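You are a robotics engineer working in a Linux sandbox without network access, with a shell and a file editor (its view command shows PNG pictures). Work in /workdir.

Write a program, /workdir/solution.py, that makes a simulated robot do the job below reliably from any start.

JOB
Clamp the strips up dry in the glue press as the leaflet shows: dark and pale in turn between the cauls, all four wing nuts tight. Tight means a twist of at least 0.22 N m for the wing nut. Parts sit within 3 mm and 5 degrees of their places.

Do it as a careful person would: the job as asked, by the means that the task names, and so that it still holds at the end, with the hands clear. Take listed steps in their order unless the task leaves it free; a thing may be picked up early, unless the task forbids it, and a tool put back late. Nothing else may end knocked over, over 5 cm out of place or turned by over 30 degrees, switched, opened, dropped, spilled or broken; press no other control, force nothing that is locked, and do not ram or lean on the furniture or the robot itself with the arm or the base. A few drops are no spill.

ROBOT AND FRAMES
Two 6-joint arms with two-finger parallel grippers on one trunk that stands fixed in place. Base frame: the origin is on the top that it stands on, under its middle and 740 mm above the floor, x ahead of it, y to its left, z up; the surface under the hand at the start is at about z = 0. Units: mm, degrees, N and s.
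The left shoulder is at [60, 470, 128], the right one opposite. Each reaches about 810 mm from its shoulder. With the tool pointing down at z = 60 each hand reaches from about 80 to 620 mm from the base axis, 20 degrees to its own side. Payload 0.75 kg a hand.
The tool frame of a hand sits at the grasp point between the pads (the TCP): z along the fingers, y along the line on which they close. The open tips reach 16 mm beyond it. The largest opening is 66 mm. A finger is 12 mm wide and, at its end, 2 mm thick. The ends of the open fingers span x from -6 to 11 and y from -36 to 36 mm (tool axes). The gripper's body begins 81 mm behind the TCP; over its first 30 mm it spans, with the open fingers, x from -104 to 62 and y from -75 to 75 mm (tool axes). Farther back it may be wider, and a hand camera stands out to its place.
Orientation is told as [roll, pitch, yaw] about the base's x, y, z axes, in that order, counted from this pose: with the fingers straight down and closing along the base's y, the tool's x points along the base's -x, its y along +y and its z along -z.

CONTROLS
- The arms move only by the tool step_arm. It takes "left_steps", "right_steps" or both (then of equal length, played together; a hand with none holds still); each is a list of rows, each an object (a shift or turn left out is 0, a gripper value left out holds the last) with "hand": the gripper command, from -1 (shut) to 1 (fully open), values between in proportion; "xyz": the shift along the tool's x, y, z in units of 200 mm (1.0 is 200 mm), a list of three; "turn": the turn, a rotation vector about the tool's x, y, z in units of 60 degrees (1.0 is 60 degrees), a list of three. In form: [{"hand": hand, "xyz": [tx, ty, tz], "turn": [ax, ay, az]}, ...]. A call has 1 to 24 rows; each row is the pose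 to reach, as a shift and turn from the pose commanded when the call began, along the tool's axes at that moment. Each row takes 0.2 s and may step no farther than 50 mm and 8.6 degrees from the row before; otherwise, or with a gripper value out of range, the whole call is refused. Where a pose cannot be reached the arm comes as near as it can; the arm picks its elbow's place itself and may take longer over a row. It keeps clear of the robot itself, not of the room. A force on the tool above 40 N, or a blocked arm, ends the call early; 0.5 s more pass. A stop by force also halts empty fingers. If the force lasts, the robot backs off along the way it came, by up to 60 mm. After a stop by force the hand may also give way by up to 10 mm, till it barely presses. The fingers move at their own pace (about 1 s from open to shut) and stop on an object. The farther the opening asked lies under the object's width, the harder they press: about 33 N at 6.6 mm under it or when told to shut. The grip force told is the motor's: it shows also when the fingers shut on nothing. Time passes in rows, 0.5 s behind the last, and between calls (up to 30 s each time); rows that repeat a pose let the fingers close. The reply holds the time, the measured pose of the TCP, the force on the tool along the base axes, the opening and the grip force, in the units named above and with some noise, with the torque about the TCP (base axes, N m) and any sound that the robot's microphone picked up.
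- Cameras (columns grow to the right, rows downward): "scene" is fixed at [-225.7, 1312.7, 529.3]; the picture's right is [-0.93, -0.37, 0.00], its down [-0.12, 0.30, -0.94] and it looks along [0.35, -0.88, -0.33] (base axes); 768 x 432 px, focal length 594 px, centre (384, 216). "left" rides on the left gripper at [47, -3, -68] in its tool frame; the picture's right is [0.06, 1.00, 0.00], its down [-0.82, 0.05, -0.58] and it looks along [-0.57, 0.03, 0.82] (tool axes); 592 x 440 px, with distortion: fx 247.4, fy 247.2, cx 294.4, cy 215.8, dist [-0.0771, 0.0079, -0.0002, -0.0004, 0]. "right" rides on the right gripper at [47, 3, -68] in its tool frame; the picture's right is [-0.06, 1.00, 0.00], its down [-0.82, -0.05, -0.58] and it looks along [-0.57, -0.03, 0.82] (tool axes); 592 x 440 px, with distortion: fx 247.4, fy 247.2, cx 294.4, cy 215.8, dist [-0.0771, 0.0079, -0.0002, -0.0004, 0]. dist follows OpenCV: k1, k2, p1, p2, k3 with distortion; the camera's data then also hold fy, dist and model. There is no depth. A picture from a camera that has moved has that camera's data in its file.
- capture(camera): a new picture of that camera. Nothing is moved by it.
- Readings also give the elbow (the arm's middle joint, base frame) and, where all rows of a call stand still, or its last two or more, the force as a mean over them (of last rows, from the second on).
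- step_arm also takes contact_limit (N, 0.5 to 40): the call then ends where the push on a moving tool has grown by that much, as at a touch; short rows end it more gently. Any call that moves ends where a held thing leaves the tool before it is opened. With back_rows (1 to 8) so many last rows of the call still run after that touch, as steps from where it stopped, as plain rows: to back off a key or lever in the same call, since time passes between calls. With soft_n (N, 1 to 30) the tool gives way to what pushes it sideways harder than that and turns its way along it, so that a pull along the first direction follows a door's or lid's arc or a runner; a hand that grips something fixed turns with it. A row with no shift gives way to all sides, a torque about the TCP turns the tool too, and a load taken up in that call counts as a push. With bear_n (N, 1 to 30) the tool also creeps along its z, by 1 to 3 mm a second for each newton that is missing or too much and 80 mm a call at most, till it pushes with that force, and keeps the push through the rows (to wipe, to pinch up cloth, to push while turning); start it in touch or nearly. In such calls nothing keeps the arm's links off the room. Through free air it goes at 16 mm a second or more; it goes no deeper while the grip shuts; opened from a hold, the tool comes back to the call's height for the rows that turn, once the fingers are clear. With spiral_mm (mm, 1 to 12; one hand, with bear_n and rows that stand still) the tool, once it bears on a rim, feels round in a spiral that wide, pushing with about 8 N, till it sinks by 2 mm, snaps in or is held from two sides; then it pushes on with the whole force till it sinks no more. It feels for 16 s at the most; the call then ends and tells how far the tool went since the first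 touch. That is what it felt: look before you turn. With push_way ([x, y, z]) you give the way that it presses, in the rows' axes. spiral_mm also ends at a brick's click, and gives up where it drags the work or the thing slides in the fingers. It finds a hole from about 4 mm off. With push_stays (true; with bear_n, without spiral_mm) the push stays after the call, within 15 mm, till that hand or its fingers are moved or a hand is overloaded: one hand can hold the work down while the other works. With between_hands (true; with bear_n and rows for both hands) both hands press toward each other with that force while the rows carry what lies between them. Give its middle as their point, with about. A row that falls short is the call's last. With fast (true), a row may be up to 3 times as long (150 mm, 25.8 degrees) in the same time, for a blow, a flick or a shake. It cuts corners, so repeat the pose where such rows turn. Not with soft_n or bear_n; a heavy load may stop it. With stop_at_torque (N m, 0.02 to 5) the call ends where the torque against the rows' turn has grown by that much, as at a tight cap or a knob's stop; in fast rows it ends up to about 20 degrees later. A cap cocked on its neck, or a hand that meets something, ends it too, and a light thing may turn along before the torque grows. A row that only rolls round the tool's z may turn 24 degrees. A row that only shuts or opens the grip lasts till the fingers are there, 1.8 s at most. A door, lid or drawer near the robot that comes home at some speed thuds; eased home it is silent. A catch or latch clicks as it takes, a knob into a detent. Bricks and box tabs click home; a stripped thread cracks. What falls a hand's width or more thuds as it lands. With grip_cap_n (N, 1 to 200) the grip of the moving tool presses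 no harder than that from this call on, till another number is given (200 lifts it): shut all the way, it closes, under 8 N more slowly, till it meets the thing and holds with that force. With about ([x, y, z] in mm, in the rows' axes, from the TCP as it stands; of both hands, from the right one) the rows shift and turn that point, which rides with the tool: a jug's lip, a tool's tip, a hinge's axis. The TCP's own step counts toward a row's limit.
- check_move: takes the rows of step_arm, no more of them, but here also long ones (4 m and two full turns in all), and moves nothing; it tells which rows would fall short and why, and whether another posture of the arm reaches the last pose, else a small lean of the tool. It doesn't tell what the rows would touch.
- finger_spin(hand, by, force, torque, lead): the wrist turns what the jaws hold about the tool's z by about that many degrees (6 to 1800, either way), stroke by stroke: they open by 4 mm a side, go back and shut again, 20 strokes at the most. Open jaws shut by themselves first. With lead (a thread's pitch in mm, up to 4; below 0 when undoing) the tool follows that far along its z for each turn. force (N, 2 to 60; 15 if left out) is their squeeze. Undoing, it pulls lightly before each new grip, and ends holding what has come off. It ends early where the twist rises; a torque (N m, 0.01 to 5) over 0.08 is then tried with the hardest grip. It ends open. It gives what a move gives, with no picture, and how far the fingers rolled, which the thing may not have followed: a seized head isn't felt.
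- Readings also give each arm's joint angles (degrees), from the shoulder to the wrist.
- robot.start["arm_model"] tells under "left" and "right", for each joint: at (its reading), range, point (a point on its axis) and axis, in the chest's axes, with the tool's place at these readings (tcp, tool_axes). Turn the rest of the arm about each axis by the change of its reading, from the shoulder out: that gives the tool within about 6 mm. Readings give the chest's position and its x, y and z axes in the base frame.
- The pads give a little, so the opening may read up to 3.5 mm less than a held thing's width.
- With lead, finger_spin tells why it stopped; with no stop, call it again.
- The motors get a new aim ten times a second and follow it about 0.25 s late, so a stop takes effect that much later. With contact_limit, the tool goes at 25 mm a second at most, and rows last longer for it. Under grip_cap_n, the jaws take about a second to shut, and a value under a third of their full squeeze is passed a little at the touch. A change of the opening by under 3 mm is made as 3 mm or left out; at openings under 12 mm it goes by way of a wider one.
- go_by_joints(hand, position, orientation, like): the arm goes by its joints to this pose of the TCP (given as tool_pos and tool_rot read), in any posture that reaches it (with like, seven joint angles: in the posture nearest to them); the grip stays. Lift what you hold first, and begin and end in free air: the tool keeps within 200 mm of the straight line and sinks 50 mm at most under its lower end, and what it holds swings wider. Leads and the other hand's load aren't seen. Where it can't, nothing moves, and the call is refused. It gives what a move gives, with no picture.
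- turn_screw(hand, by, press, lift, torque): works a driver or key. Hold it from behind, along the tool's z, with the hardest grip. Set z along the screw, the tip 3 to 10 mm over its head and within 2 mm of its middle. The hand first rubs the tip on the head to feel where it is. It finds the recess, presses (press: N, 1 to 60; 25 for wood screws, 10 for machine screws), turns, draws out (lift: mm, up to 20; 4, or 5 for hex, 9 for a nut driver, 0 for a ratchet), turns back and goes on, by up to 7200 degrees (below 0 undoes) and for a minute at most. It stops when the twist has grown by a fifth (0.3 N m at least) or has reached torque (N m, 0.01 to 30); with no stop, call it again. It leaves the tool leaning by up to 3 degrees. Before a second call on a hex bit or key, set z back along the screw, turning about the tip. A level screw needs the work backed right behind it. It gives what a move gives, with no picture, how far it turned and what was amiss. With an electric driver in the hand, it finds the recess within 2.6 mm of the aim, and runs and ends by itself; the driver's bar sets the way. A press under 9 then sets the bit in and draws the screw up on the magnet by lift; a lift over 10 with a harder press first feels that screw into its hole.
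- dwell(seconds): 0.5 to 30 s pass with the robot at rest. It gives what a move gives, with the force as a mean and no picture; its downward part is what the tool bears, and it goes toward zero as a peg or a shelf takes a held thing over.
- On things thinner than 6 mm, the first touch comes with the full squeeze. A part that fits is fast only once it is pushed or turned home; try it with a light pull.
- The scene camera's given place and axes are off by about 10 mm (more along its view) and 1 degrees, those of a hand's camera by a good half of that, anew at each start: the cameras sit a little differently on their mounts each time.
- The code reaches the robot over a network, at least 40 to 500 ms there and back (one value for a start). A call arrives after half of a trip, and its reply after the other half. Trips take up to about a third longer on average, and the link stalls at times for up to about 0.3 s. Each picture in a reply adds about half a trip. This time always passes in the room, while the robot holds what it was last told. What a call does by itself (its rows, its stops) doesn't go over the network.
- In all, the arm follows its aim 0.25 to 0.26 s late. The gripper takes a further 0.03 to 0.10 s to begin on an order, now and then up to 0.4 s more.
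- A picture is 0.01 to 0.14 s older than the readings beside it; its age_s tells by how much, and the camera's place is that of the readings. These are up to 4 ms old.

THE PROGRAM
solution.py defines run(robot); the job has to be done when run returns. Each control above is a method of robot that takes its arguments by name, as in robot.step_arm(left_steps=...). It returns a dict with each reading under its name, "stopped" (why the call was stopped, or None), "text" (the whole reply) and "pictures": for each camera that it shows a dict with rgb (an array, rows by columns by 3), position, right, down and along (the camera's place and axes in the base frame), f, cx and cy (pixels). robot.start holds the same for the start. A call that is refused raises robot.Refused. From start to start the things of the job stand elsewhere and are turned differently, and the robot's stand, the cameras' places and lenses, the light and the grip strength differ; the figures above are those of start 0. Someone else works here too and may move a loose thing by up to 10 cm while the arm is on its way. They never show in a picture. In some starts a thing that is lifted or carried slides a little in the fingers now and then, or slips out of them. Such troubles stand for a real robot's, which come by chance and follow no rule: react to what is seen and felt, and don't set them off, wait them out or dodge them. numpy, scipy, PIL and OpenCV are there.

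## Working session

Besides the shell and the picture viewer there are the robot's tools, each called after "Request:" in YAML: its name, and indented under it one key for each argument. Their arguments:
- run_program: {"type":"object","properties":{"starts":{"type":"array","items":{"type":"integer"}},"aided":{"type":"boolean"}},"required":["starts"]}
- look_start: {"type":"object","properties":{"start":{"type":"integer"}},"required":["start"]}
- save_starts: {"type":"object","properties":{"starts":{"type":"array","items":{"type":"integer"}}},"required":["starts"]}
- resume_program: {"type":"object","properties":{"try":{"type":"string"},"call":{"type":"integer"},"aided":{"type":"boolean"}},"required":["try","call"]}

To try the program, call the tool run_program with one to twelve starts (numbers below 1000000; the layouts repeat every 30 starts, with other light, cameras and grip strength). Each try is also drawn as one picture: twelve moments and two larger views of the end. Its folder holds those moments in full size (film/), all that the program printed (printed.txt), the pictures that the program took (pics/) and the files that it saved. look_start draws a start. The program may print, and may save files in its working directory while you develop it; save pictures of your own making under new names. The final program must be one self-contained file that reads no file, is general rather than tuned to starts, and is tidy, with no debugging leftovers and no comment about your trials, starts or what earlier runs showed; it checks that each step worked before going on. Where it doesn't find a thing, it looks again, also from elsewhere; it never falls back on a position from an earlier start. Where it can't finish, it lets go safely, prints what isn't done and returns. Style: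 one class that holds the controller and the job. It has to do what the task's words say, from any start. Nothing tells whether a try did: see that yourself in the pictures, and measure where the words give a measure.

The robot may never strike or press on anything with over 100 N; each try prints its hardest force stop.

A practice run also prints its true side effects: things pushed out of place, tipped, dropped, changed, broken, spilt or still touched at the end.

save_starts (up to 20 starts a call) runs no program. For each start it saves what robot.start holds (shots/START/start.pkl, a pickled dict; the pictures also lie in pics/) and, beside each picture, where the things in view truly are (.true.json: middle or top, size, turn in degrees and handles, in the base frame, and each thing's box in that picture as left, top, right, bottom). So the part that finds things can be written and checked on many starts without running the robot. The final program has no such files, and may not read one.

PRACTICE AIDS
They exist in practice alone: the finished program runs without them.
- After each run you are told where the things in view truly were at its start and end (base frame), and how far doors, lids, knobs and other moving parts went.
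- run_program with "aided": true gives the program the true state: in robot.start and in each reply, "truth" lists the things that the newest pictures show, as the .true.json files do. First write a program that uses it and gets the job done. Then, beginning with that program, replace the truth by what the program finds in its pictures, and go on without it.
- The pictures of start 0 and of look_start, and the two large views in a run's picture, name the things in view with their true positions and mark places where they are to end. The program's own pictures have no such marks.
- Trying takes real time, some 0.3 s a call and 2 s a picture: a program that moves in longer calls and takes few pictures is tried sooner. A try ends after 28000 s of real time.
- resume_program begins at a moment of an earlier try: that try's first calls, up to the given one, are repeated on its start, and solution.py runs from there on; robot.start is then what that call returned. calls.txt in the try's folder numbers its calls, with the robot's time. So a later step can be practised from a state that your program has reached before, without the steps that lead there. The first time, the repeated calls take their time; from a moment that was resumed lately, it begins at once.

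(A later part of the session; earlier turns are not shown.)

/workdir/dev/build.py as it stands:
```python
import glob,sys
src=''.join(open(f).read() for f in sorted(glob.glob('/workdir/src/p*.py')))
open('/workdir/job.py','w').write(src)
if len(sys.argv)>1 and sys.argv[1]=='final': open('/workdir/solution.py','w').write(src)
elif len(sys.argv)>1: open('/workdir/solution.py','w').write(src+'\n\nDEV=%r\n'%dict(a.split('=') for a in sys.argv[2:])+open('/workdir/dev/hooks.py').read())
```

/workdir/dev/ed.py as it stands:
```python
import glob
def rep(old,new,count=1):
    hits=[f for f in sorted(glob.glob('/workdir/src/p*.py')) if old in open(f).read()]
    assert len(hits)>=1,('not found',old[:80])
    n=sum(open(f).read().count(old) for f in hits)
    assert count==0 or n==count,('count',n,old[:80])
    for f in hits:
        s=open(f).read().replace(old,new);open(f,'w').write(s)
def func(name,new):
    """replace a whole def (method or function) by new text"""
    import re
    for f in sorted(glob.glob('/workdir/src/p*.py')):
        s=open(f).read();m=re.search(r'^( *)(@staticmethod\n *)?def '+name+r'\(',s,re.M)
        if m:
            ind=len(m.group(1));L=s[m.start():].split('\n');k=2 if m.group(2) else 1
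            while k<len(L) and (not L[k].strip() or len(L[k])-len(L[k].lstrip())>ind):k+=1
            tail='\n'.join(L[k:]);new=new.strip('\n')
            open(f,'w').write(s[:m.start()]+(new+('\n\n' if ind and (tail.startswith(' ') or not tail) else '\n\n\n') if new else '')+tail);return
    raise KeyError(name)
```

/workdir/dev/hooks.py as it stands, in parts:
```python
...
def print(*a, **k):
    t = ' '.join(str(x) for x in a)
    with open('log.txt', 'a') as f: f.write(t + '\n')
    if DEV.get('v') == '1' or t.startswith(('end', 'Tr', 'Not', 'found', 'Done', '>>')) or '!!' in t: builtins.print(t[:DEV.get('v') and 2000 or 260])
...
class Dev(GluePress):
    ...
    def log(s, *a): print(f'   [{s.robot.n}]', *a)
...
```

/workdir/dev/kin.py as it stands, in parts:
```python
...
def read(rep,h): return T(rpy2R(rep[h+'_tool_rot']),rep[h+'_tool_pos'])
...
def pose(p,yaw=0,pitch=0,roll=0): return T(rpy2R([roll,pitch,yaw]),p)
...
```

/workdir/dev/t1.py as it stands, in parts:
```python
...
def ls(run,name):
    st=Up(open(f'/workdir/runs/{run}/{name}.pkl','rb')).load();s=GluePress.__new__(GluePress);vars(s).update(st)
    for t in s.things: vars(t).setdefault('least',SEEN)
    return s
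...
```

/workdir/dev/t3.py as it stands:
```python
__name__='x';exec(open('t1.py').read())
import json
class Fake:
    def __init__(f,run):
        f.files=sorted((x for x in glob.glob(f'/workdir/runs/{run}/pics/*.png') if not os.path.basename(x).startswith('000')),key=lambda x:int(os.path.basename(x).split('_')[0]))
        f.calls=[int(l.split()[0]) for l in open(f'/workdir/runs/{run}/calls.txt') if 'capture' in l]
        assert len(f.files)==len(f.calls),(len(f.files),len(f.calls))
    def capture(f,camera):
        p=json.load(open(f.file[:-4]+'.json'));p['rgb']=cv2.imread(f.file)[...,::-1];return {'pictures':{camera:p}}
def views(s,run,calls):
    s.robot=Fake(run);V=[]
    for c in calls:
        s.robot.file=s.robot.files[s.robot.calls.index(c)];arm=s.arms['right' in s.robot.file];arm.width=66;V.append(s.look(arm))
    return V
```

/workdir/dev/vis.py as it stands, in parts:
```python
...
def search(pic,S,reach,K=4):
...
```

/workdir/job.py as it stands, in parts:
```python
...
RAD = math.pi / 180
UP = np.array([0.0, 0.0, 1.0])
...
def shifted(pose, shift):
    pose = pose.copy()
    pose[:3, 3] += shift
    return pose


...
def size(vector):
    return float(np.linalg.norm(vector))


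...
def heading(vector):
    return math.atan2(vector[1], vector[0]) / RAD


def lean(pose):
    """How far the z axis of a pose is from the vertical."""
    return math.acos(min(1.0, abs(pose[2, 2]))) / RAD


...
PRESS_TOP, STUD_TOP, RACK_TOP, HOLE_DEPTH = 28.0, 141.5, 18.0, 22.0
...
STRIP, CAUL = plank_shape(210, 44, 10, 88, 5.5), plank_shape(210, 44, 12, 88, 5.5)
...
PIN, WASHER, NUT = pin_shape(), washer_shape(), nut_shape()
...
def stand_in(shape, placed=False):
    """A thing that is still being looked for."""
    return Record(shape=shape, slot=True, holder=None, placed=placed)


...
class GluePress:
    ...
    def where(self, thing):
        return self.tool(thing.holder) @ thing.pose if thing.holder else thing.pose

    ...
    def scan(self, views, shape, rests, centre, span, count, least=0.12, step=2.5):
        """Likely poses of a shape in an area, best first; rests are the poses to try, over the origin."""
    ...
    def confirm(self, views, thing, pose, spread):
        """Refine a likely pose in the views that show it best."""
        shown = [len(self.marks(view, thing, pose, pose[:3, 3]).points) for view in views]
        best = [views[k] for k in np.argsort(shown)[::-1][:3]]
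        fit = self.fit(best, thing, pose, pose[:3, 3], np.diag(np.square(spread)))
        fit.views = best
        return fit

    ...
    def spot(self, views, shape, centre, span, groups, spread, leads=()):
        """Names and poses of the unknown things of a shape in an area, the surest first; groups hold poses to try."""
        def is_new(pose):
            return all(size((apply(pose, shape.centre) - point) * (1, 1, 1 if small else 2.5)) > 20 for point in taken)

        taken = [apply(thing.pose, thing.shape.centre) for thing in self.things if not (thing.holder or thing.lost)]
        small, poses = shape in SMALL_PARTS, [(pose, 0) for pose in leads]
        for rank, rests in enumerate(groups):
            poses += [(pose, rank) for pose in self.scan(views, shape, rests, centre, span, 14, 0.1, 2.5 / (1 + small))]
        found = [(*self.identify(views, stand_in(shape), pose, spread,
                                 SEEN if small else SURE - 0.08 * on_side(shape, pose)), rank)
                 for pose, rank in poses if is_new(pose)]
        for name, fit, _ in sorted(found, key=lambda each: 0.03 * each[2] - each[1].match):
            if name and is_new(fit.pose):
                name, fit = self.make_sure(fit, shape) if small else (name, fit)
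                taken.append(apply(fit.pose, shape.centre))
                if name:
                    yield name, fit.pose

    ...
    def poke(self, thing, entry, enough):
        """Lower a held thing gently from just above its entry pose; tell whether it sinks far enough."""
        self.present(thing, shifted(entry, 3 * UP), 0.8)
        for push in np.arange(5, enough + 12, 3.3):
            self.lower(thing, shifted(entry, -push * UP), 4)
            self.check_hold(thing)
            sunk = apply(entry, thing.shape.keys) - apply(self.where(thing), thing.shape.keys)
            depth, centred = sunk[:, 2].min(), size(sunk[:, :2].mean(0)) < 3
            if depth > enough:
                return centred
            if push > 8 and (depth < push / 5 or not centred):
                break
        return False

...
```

View /workdir/v/m.png

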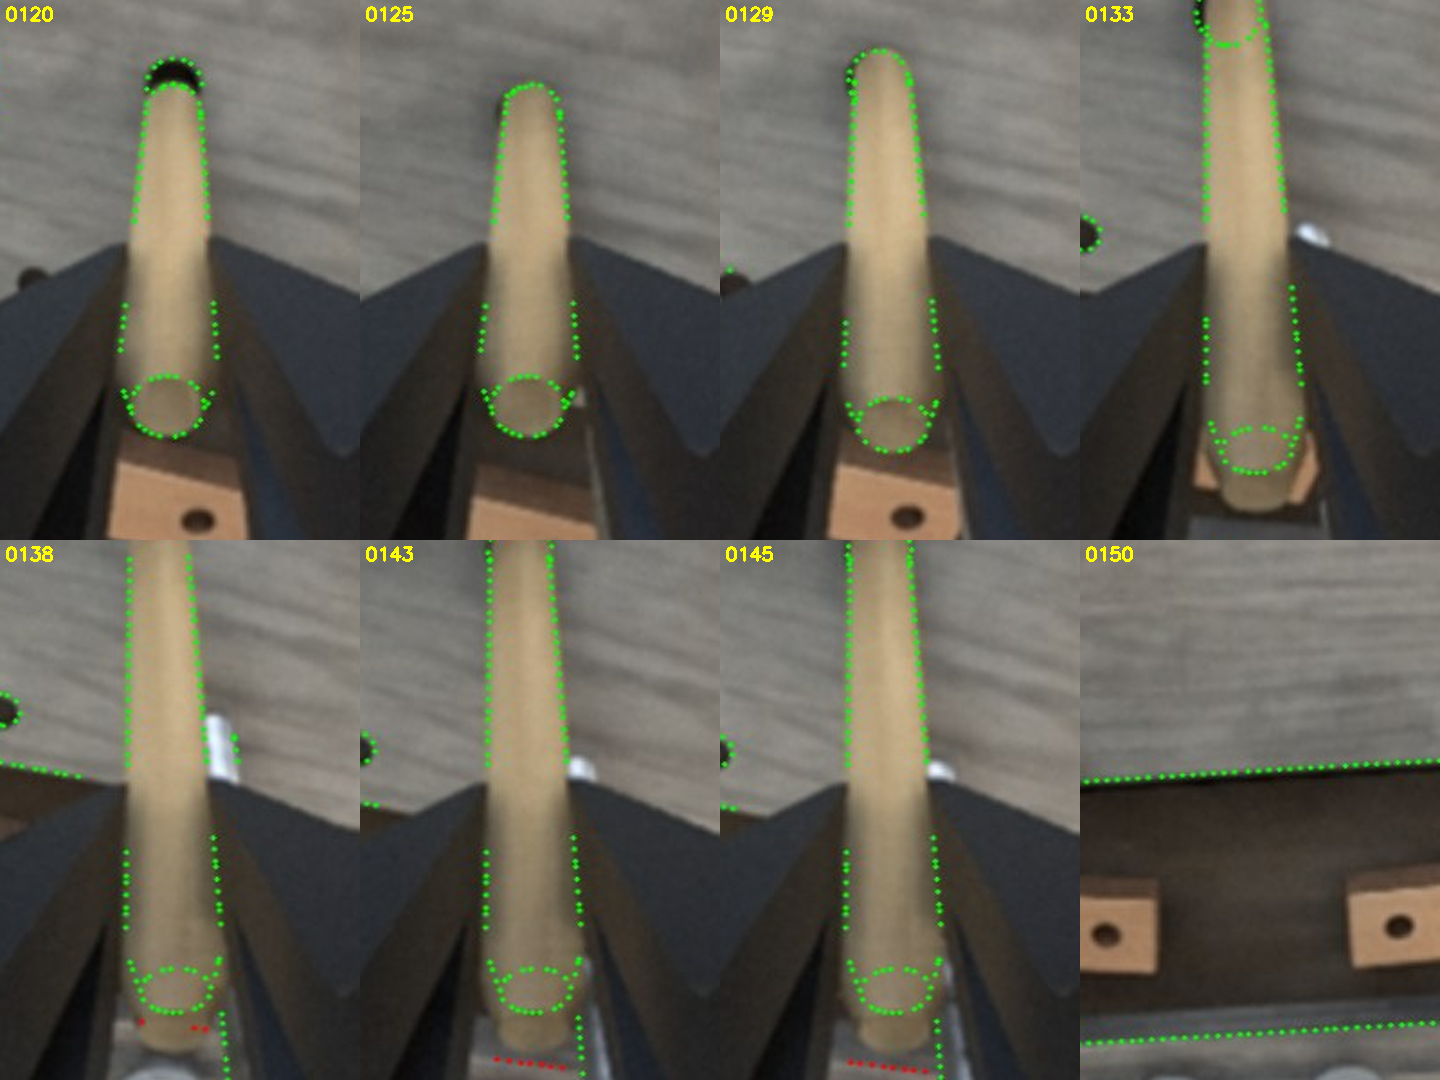

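```bash
cd /workdir; cat > dev/pk.py <<'EOF'
import glob,re,collections
R=collections.defaultdict(list)
for f in sorted(glob.glob('/workdir/runs/0[5-7]*/log.txt')):
    name=None;n=0
    for l in open(f):
        m=re.search(r'see (.*) held',l)
        if m:name=m.group(1);n+=1
        if 'settle' in l:n=0
        m=re.search(r'poke (\w+) off \[(.*)\] lean (.*)',l)
        if m:R[name,m.group(1)].append((float(m.group(3)),n,f.split('/')[3],m.group(2)))
for k in sorted(R):print(k,len(R[k]),'lean max',sorted(x[0] for x in R[k])[-6:],collections.Counter(x[1] for x in R[k]))
for x in R['guide pin','False']+[x for x in R['guide pin','True'] if x[1]>3]:print(x)
EOF
python3 dev/pk.py; grep -h "Trying" runs/0{55,56,59,60,69,70}*/log.txt | cut -c1-70 | sort | uniq -c
```

```text
('cross batten', 'True') 102 lean max [0.4, 0.4, 0.4, 0.5, 0.6, 0.6] Counter({1: 91, 2: 11})
('dark strip', 'False') 4 lean max [0.8, 2.8, 2.9, 4.0] Counter({2: 3, 1: 1})
('dark strip', 'True') 171 lean max [3.3, 3.3, 3.5, 3.5, 3.6, 3.7] Counter({1: 148, 2: 23})
('green caul', 'True') 109 lean max [0.5, 0.5, 0.5, 0.6, 0.8, 1.1] Counter({1: 92, 2: 16, 3: 1})
('guide pin', 'False') 4 lean max [0.3, 0.9, 1.6, 4.2] Counter({2: 3, 5: 1})
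('guide pin', 'True') 119 lean max [0.4, 0.4, 0.4, 0.4, 0.4, 0.5] Counter({2: 104, 3: 13, 1: 2})
('pale strip', 'False') 8 lean max [0.2, 0.3, 0.5, 0.6, 0.7, 3.1] Counter({2: 8})
('pale strip', 'True') 164 lean max [0.4, 0.5, 0.5, 0.6, 2.4, 3.3] Counter({1: 148, 2: 16})
('washer', 'False') 3 lean max [1.2, 1.6, 2.5] Counter({1: 2, 2: 1})
('washer', 'True') 167 lean max [0.7, 1.7, 2.8, 3.2, 5.2, 9.1] Counter({1: 148, 2: 19})
('wing nut', 'False') 10 lean max [0.7, 0.7, 0.7, 0.8, 1.8, 3.1] Counter({2: 8, 3: 2})
('wing nut', 'True') 155 lean max [0.7, 0.7, 0.8, 0.8, 1.0, 3.3] Counter({1: 142, 2: 12, 3: 1})
(0.9, 2, '051_start34', ' 0.52 -2.42  0.17')
(0.3, 2, '056_start23', ' 1.95  3.17 -0.51')
(1.6, 2, '063_start47', ' 2.71  2.   -0.06')
(4.2, 5, '070_start124', ' 4.45  1.94 -7.95')
      5 Trying again, as a dark strip is lost.
      2 Trying again, as a pose is out of reach.
      3 Trying again, as the dark strip is not seen in its place.
      1 Trying again, as the guide pin is not seen in its place.
      4 Trying again, as the hand did not get a cross batten.
      1 Trying again, as the left arm fell short (stopped in row 8 (left hand)
      5 Trying again, as the left arm was stopped.
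      1 Trying again, as the pale strip does not go in.
      2 Trying again, as the right arm fell short (stopped in row 7 (right han
      1 Trying again, as the right arm fell short (stopped in row 8 (right han
      6 Trying again, as the right arm was stopped.
      1 Trying again, as the wing nut does not go in.
      9 Trying again, as there is no way to take a cross batten.
```

```bash
cd /workdir/dev; cat > e.py <<'EOF'
exec(open('ed.py').read())
rep('''            depth, centred = sunk[:, 2].min(), size(sunk[:, :2].mean(0)) < 3
''','''            # A pin that has met the rim swings in the fingers.
            swung = thing.shape is PIN and lean(self.where(thing)) > 2
            depth, centred = sunk[:, 2].min(), size(sunk[:, :2].mean(0)) < 3 and not swung
''')
EOF
python3 e.py; python3 build.py; python3 lint.py
cat > t6.py <<'EOF'
exec(open('t3.py').read())
s=ls('062_start40','state_06_259');t=[x for x in s.things if x.holder][0];t.pose,t.holder,t.lost=s.where(t),None,True
V=views(s,'067_start40',[264,266,268]);shape=STRIP;true=np.array([356,38,64.])+s.press.pose[:3,3]-(293.4,0,0)
G=[shifted(p,l*UP) for l in (0,14,PRESS_TOP) for p in shape.steep]
t0=time.time();C=s.scan(V,shape,G,np.array([309.7,17.7]),(130,130),14,0.1,2.5);print('scan',time.time()-t0,true)
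d=lambda p:(p[:3,3].round(),'head %.0f pitch %.0f roll %.0f'%(heading(p[:,0]),math.asin(p[2,0])/RAD,math.atan2(p[2,1],p[2,2])/RAD))
for k,c in enumerate(C):
    if size(c[:3,3]-true)<45:
        print(k,*d(c))
        for sp in ((4,4,4,7,7,4),(7,7,5,7,7,4),(10,10,6,10,10,4)):
            F=[s.confirm(V,stand_in(shape),c,sp) for _ in range(6)];b=max(F,key=lambda f:f.match);print('   ',sp,[round(f.match,2) for f in F],*d(b.pose))
pickle.dump((C,),open('/tmp/c40.pkl','wb'))
EOF
python3 t6.py
```

```text
unused def run
2064 linesTraceback (most recent call last):
  File "/workdir/dev/t6.py", line 3, in <module>
    V=views(s,'067_start40',[264,266,268]);shape=STRIP;true=np.array([356,38,64.])+s.press.pose[:3,3]-(293.4,0,0)
  File "<string>", line 11, in views
  File "<string>", line 7, in __init__
AssertionError: (31, 107)
```

```bash
cd /workdir/dev; sed -i "s/views(s,'067_start40'/views(s,'062_start40'/" t6.py; python3 t6.py
```

```text
scan 23.670353889465332 [357.28  40.15  63.98]
0 [350.  45.  77.] head -32 pitch -34 roll 68
    (4, 4, 4, 7, 7, 4) [0.6, 0.26, 0.35, 0.59, 0.6, 0.61] [358.  40.  65.] head -28 pitch -25 roll 80
    (7, 7, 5, 7, 7, 4) [0.61, 0.36, 0.57, 0.61, 0.61, 0.6] [358.  40.  65.] head -28 pitch -25 roll 79
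    (10, 10, 6, 10, 10, 4) [0.55, 0.51, 0.61, 0.57, 0.4, 0.34] [358.  40.  65.] head -28 pitch -25 roll 80
1 [352.  33.  42.] head -24 pitch -11 roll 68
    (4, 4, 4, 7, 7, 4) [0.35, 0.34, 0.31, 0.34, 0.3, 0.33] [350.  36.  48.] head -25 pitch -12 roll 74
    (7, 7, 5, 7, 7, 4) [0.31, 0.36, 0.33, 0.3, 0.35, 0.29] [359.  33.  42.] head -23 pitch -5 roll 81
    (10, 10, 6, 10, 10, 4) [0.18, 0.35, 0.28, 0.38, 0.27, 0.22] [355.  38.  62.] head -28 pitch -22 roll 72
7 [362.  50.  39.] head -28 pitch -11 roll 135
    (4, 4, 4, 7, 7, 4) [0.3, 0.29, 0.28, 0.26, 0.28, 0.27] [363.  48.  30.] head -28 pitch -9 roll 139
    (7, 7, 5, 7, 7, 4) [0.26, 0.26, 0.27, 0.25, 0.25, 0.27] [365.  49.  34.] head -27 pitch -6 roll 136
    (10, 10, 6, 10, 10, 4) [0.26, 0.28, 0.28, 0.25, 0.3, 0.28] [366.  47.  37.] head -27 pitch -6 roll 113
10 [382.  55.  47.] head -24 pitch -11 roll 22
    (4, 4, 4, 7, 7, 4) [0.28, 0.26, 0.27, 0.31, 0.28, 0.28] [383.  53.  42.] head -22 pitch -9 roll 14
    (7, 7, 5, 7, 7, 4) [0.3, 0.23, 0.24, 0.3, 0.27, 0.23] [384.  52.  40.] head -22 pitch -9 roll 12
    (10, 10, 6, 10, 10, 4) [0.22, 0.23, 0.23, 0.24, 0.23, 0.24] [367.  57.  33.] head -23 pitch -7 roll 26
13 [345.  58.  53.] head -28 pitch -11 roll 135
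    (4, 4, 4, 7, 7, 4) [0.24, 0.2, 0.25, 0.24, np.float64(0.3), 0.25] [347.  59.  51.] head -26 pitch -2 roll 137
    (7, 7, 5, 7, 7, 4) [0.24, 0.24, 0.21, 0.25, 0.21, 0.24] [348.  56.  53.] head -23 pitch -6 roll 135
    (10, 10, 6, 10, 10, 4) [0.24, 0.25, 0.22, np.float64(0.27), 0.22, 0.24] [347.  57.  53.] head -24 pitch -10 roll 139
```

```bash
cd /workdir/dev; cat > e.py <<'EOF'
exec(open('ed.py').read())
rep('''            poses += [(pose, rank) for pose in self.scan(views, shape, rests, centre, span, 14, 0.1, 2.5 / (1 + small))]
''','''            likely = self.scan(views, shape, rests, centre, span, 14, 0.1, 2.5 / (1 + small))
            # Odd poses are scanned coarsely, so the random fit gets several goes at the likeliest.
            poses += [(pose, rank) for pose in likely + likely[:3] * 2 * rank]
''')
rep("(4, 4, 4, 7, 7, 4)","(5, 5, 5, 7, 7, 4)")
EOF
python3 e.py; python3 build.py dev resume=/workdir/runs/062_start40/state_06_259.pkl recover=1 last=7; python3 lint.py
```

```text
unused def run
2066 lines
```

Request:
resume_program:
  try: "062_start40"
  call: 259

```text
start 40: the program ran to its end; ended at 829 s after 81 calls; force stops 0; side effects: none; picture: runs/071_start40/film.png
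truly, at the start (base frame, mm): green caul middle [332.0, 182.0, 6.0], turned -12.0 degrees; dark strip middle [341.0, 271.0, 5.0], turned 1.0 degrees; pale strip middle [338.0, -260.0, 5.0], turned 0.0 degrees; dark strip middle [296.0, 365.0, 5.0], turned -2.0 degrees; pale strip middle [334.0, -343.0, 5.0], turned 9.0 degrees; dark strip middle [316.0, 480.0, 5.0], turned -20.0 degrees; pale strip middle [505.0, -461.0, 5.0], turned -176.0 degrees; green caul middle [303.0, -180.0, 6.0], turned 9.0 degrees; cross batten middle [547.0, 287.0, 8.0], turned 84.0 degrees; cross batten middle [506.0, -251.0, 8.0], turned -84.0 degrees; guide pin middle [499.0, 140.0, 54.0], turned -88.0 degrees; guide pin middle [509.0, -140.0, 54.0], turned -88.0 degrees; wide washer middle [473.0, 92.0, 28.0], turned -88.0 degrees; wide washer middle [475.0, 30.0, 28.0], turned -88.0 degrees; wide washer middle [477.0, -32.0, 28.0], turned -88.0 degrees; wide washer middle [479.0, -94.0, 28.0], turned -88.0 degrees
truly, at the end (base frame, mm): green caul middle [294.0, 0.0, 34.0], turned -90.0 degrees; dark strip middle [294.0, 0.0, 45.0], turned -90.0 degrees; pale strip middle [295.0, 0.0, 55.0], turned 90.0 degrees; dark strip middle [295.0, -1.0, 65.0], turned -90.0 degrees; pale strip middle [334.0, -343.0, 5.0], turned 9.0 degrees; dark strip middle [316.0, 480.0, 5.0], turned -20.0 degrees; pale strip middle [505.0, -461.0, 5.0], turned -176.0 degrees; green caul middle [304.0, -181.0, 6.0], turned 8.0 degrees; cross batten middle [547.0, 287.0, 8.0], turned 84.0 degrees; cross batten middle [506.0, -251.0, 8.0], turned -84.0 degrees; guide pin middle [294.0, 88.0, 57.0], turned -34.0 degrees; guide pin middle [294.0, -88.0, 57.0], turned -124.0 degrees; wide washer middle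 [473.0, 92.0, 28.0], turned -88.0 degrees; wide washer middle [475.0, 30.0, 28.0], turned -88.0 degrees; wide washer middle [477.0, -32.0, 28.0], turned -88.0 degrees; wide washer middle [479.0, -94.0, 28.0], turned -88.0 degrees
found dark strip 268 moved [  48.58   22.46 -126.73] lean 80 placed False
found dark strip 295 moved [ 6.47 -3.56 -9.48] lean 4 placed False
end: stage 8 call 340 pics 23 wall 227 cpu 157
```

```bash
cd /workdir/dev; cp -r ../src ../src_071; python3 build.py dev drop=0.3 way=30-420 seed=5
```

```text
(no output)
```

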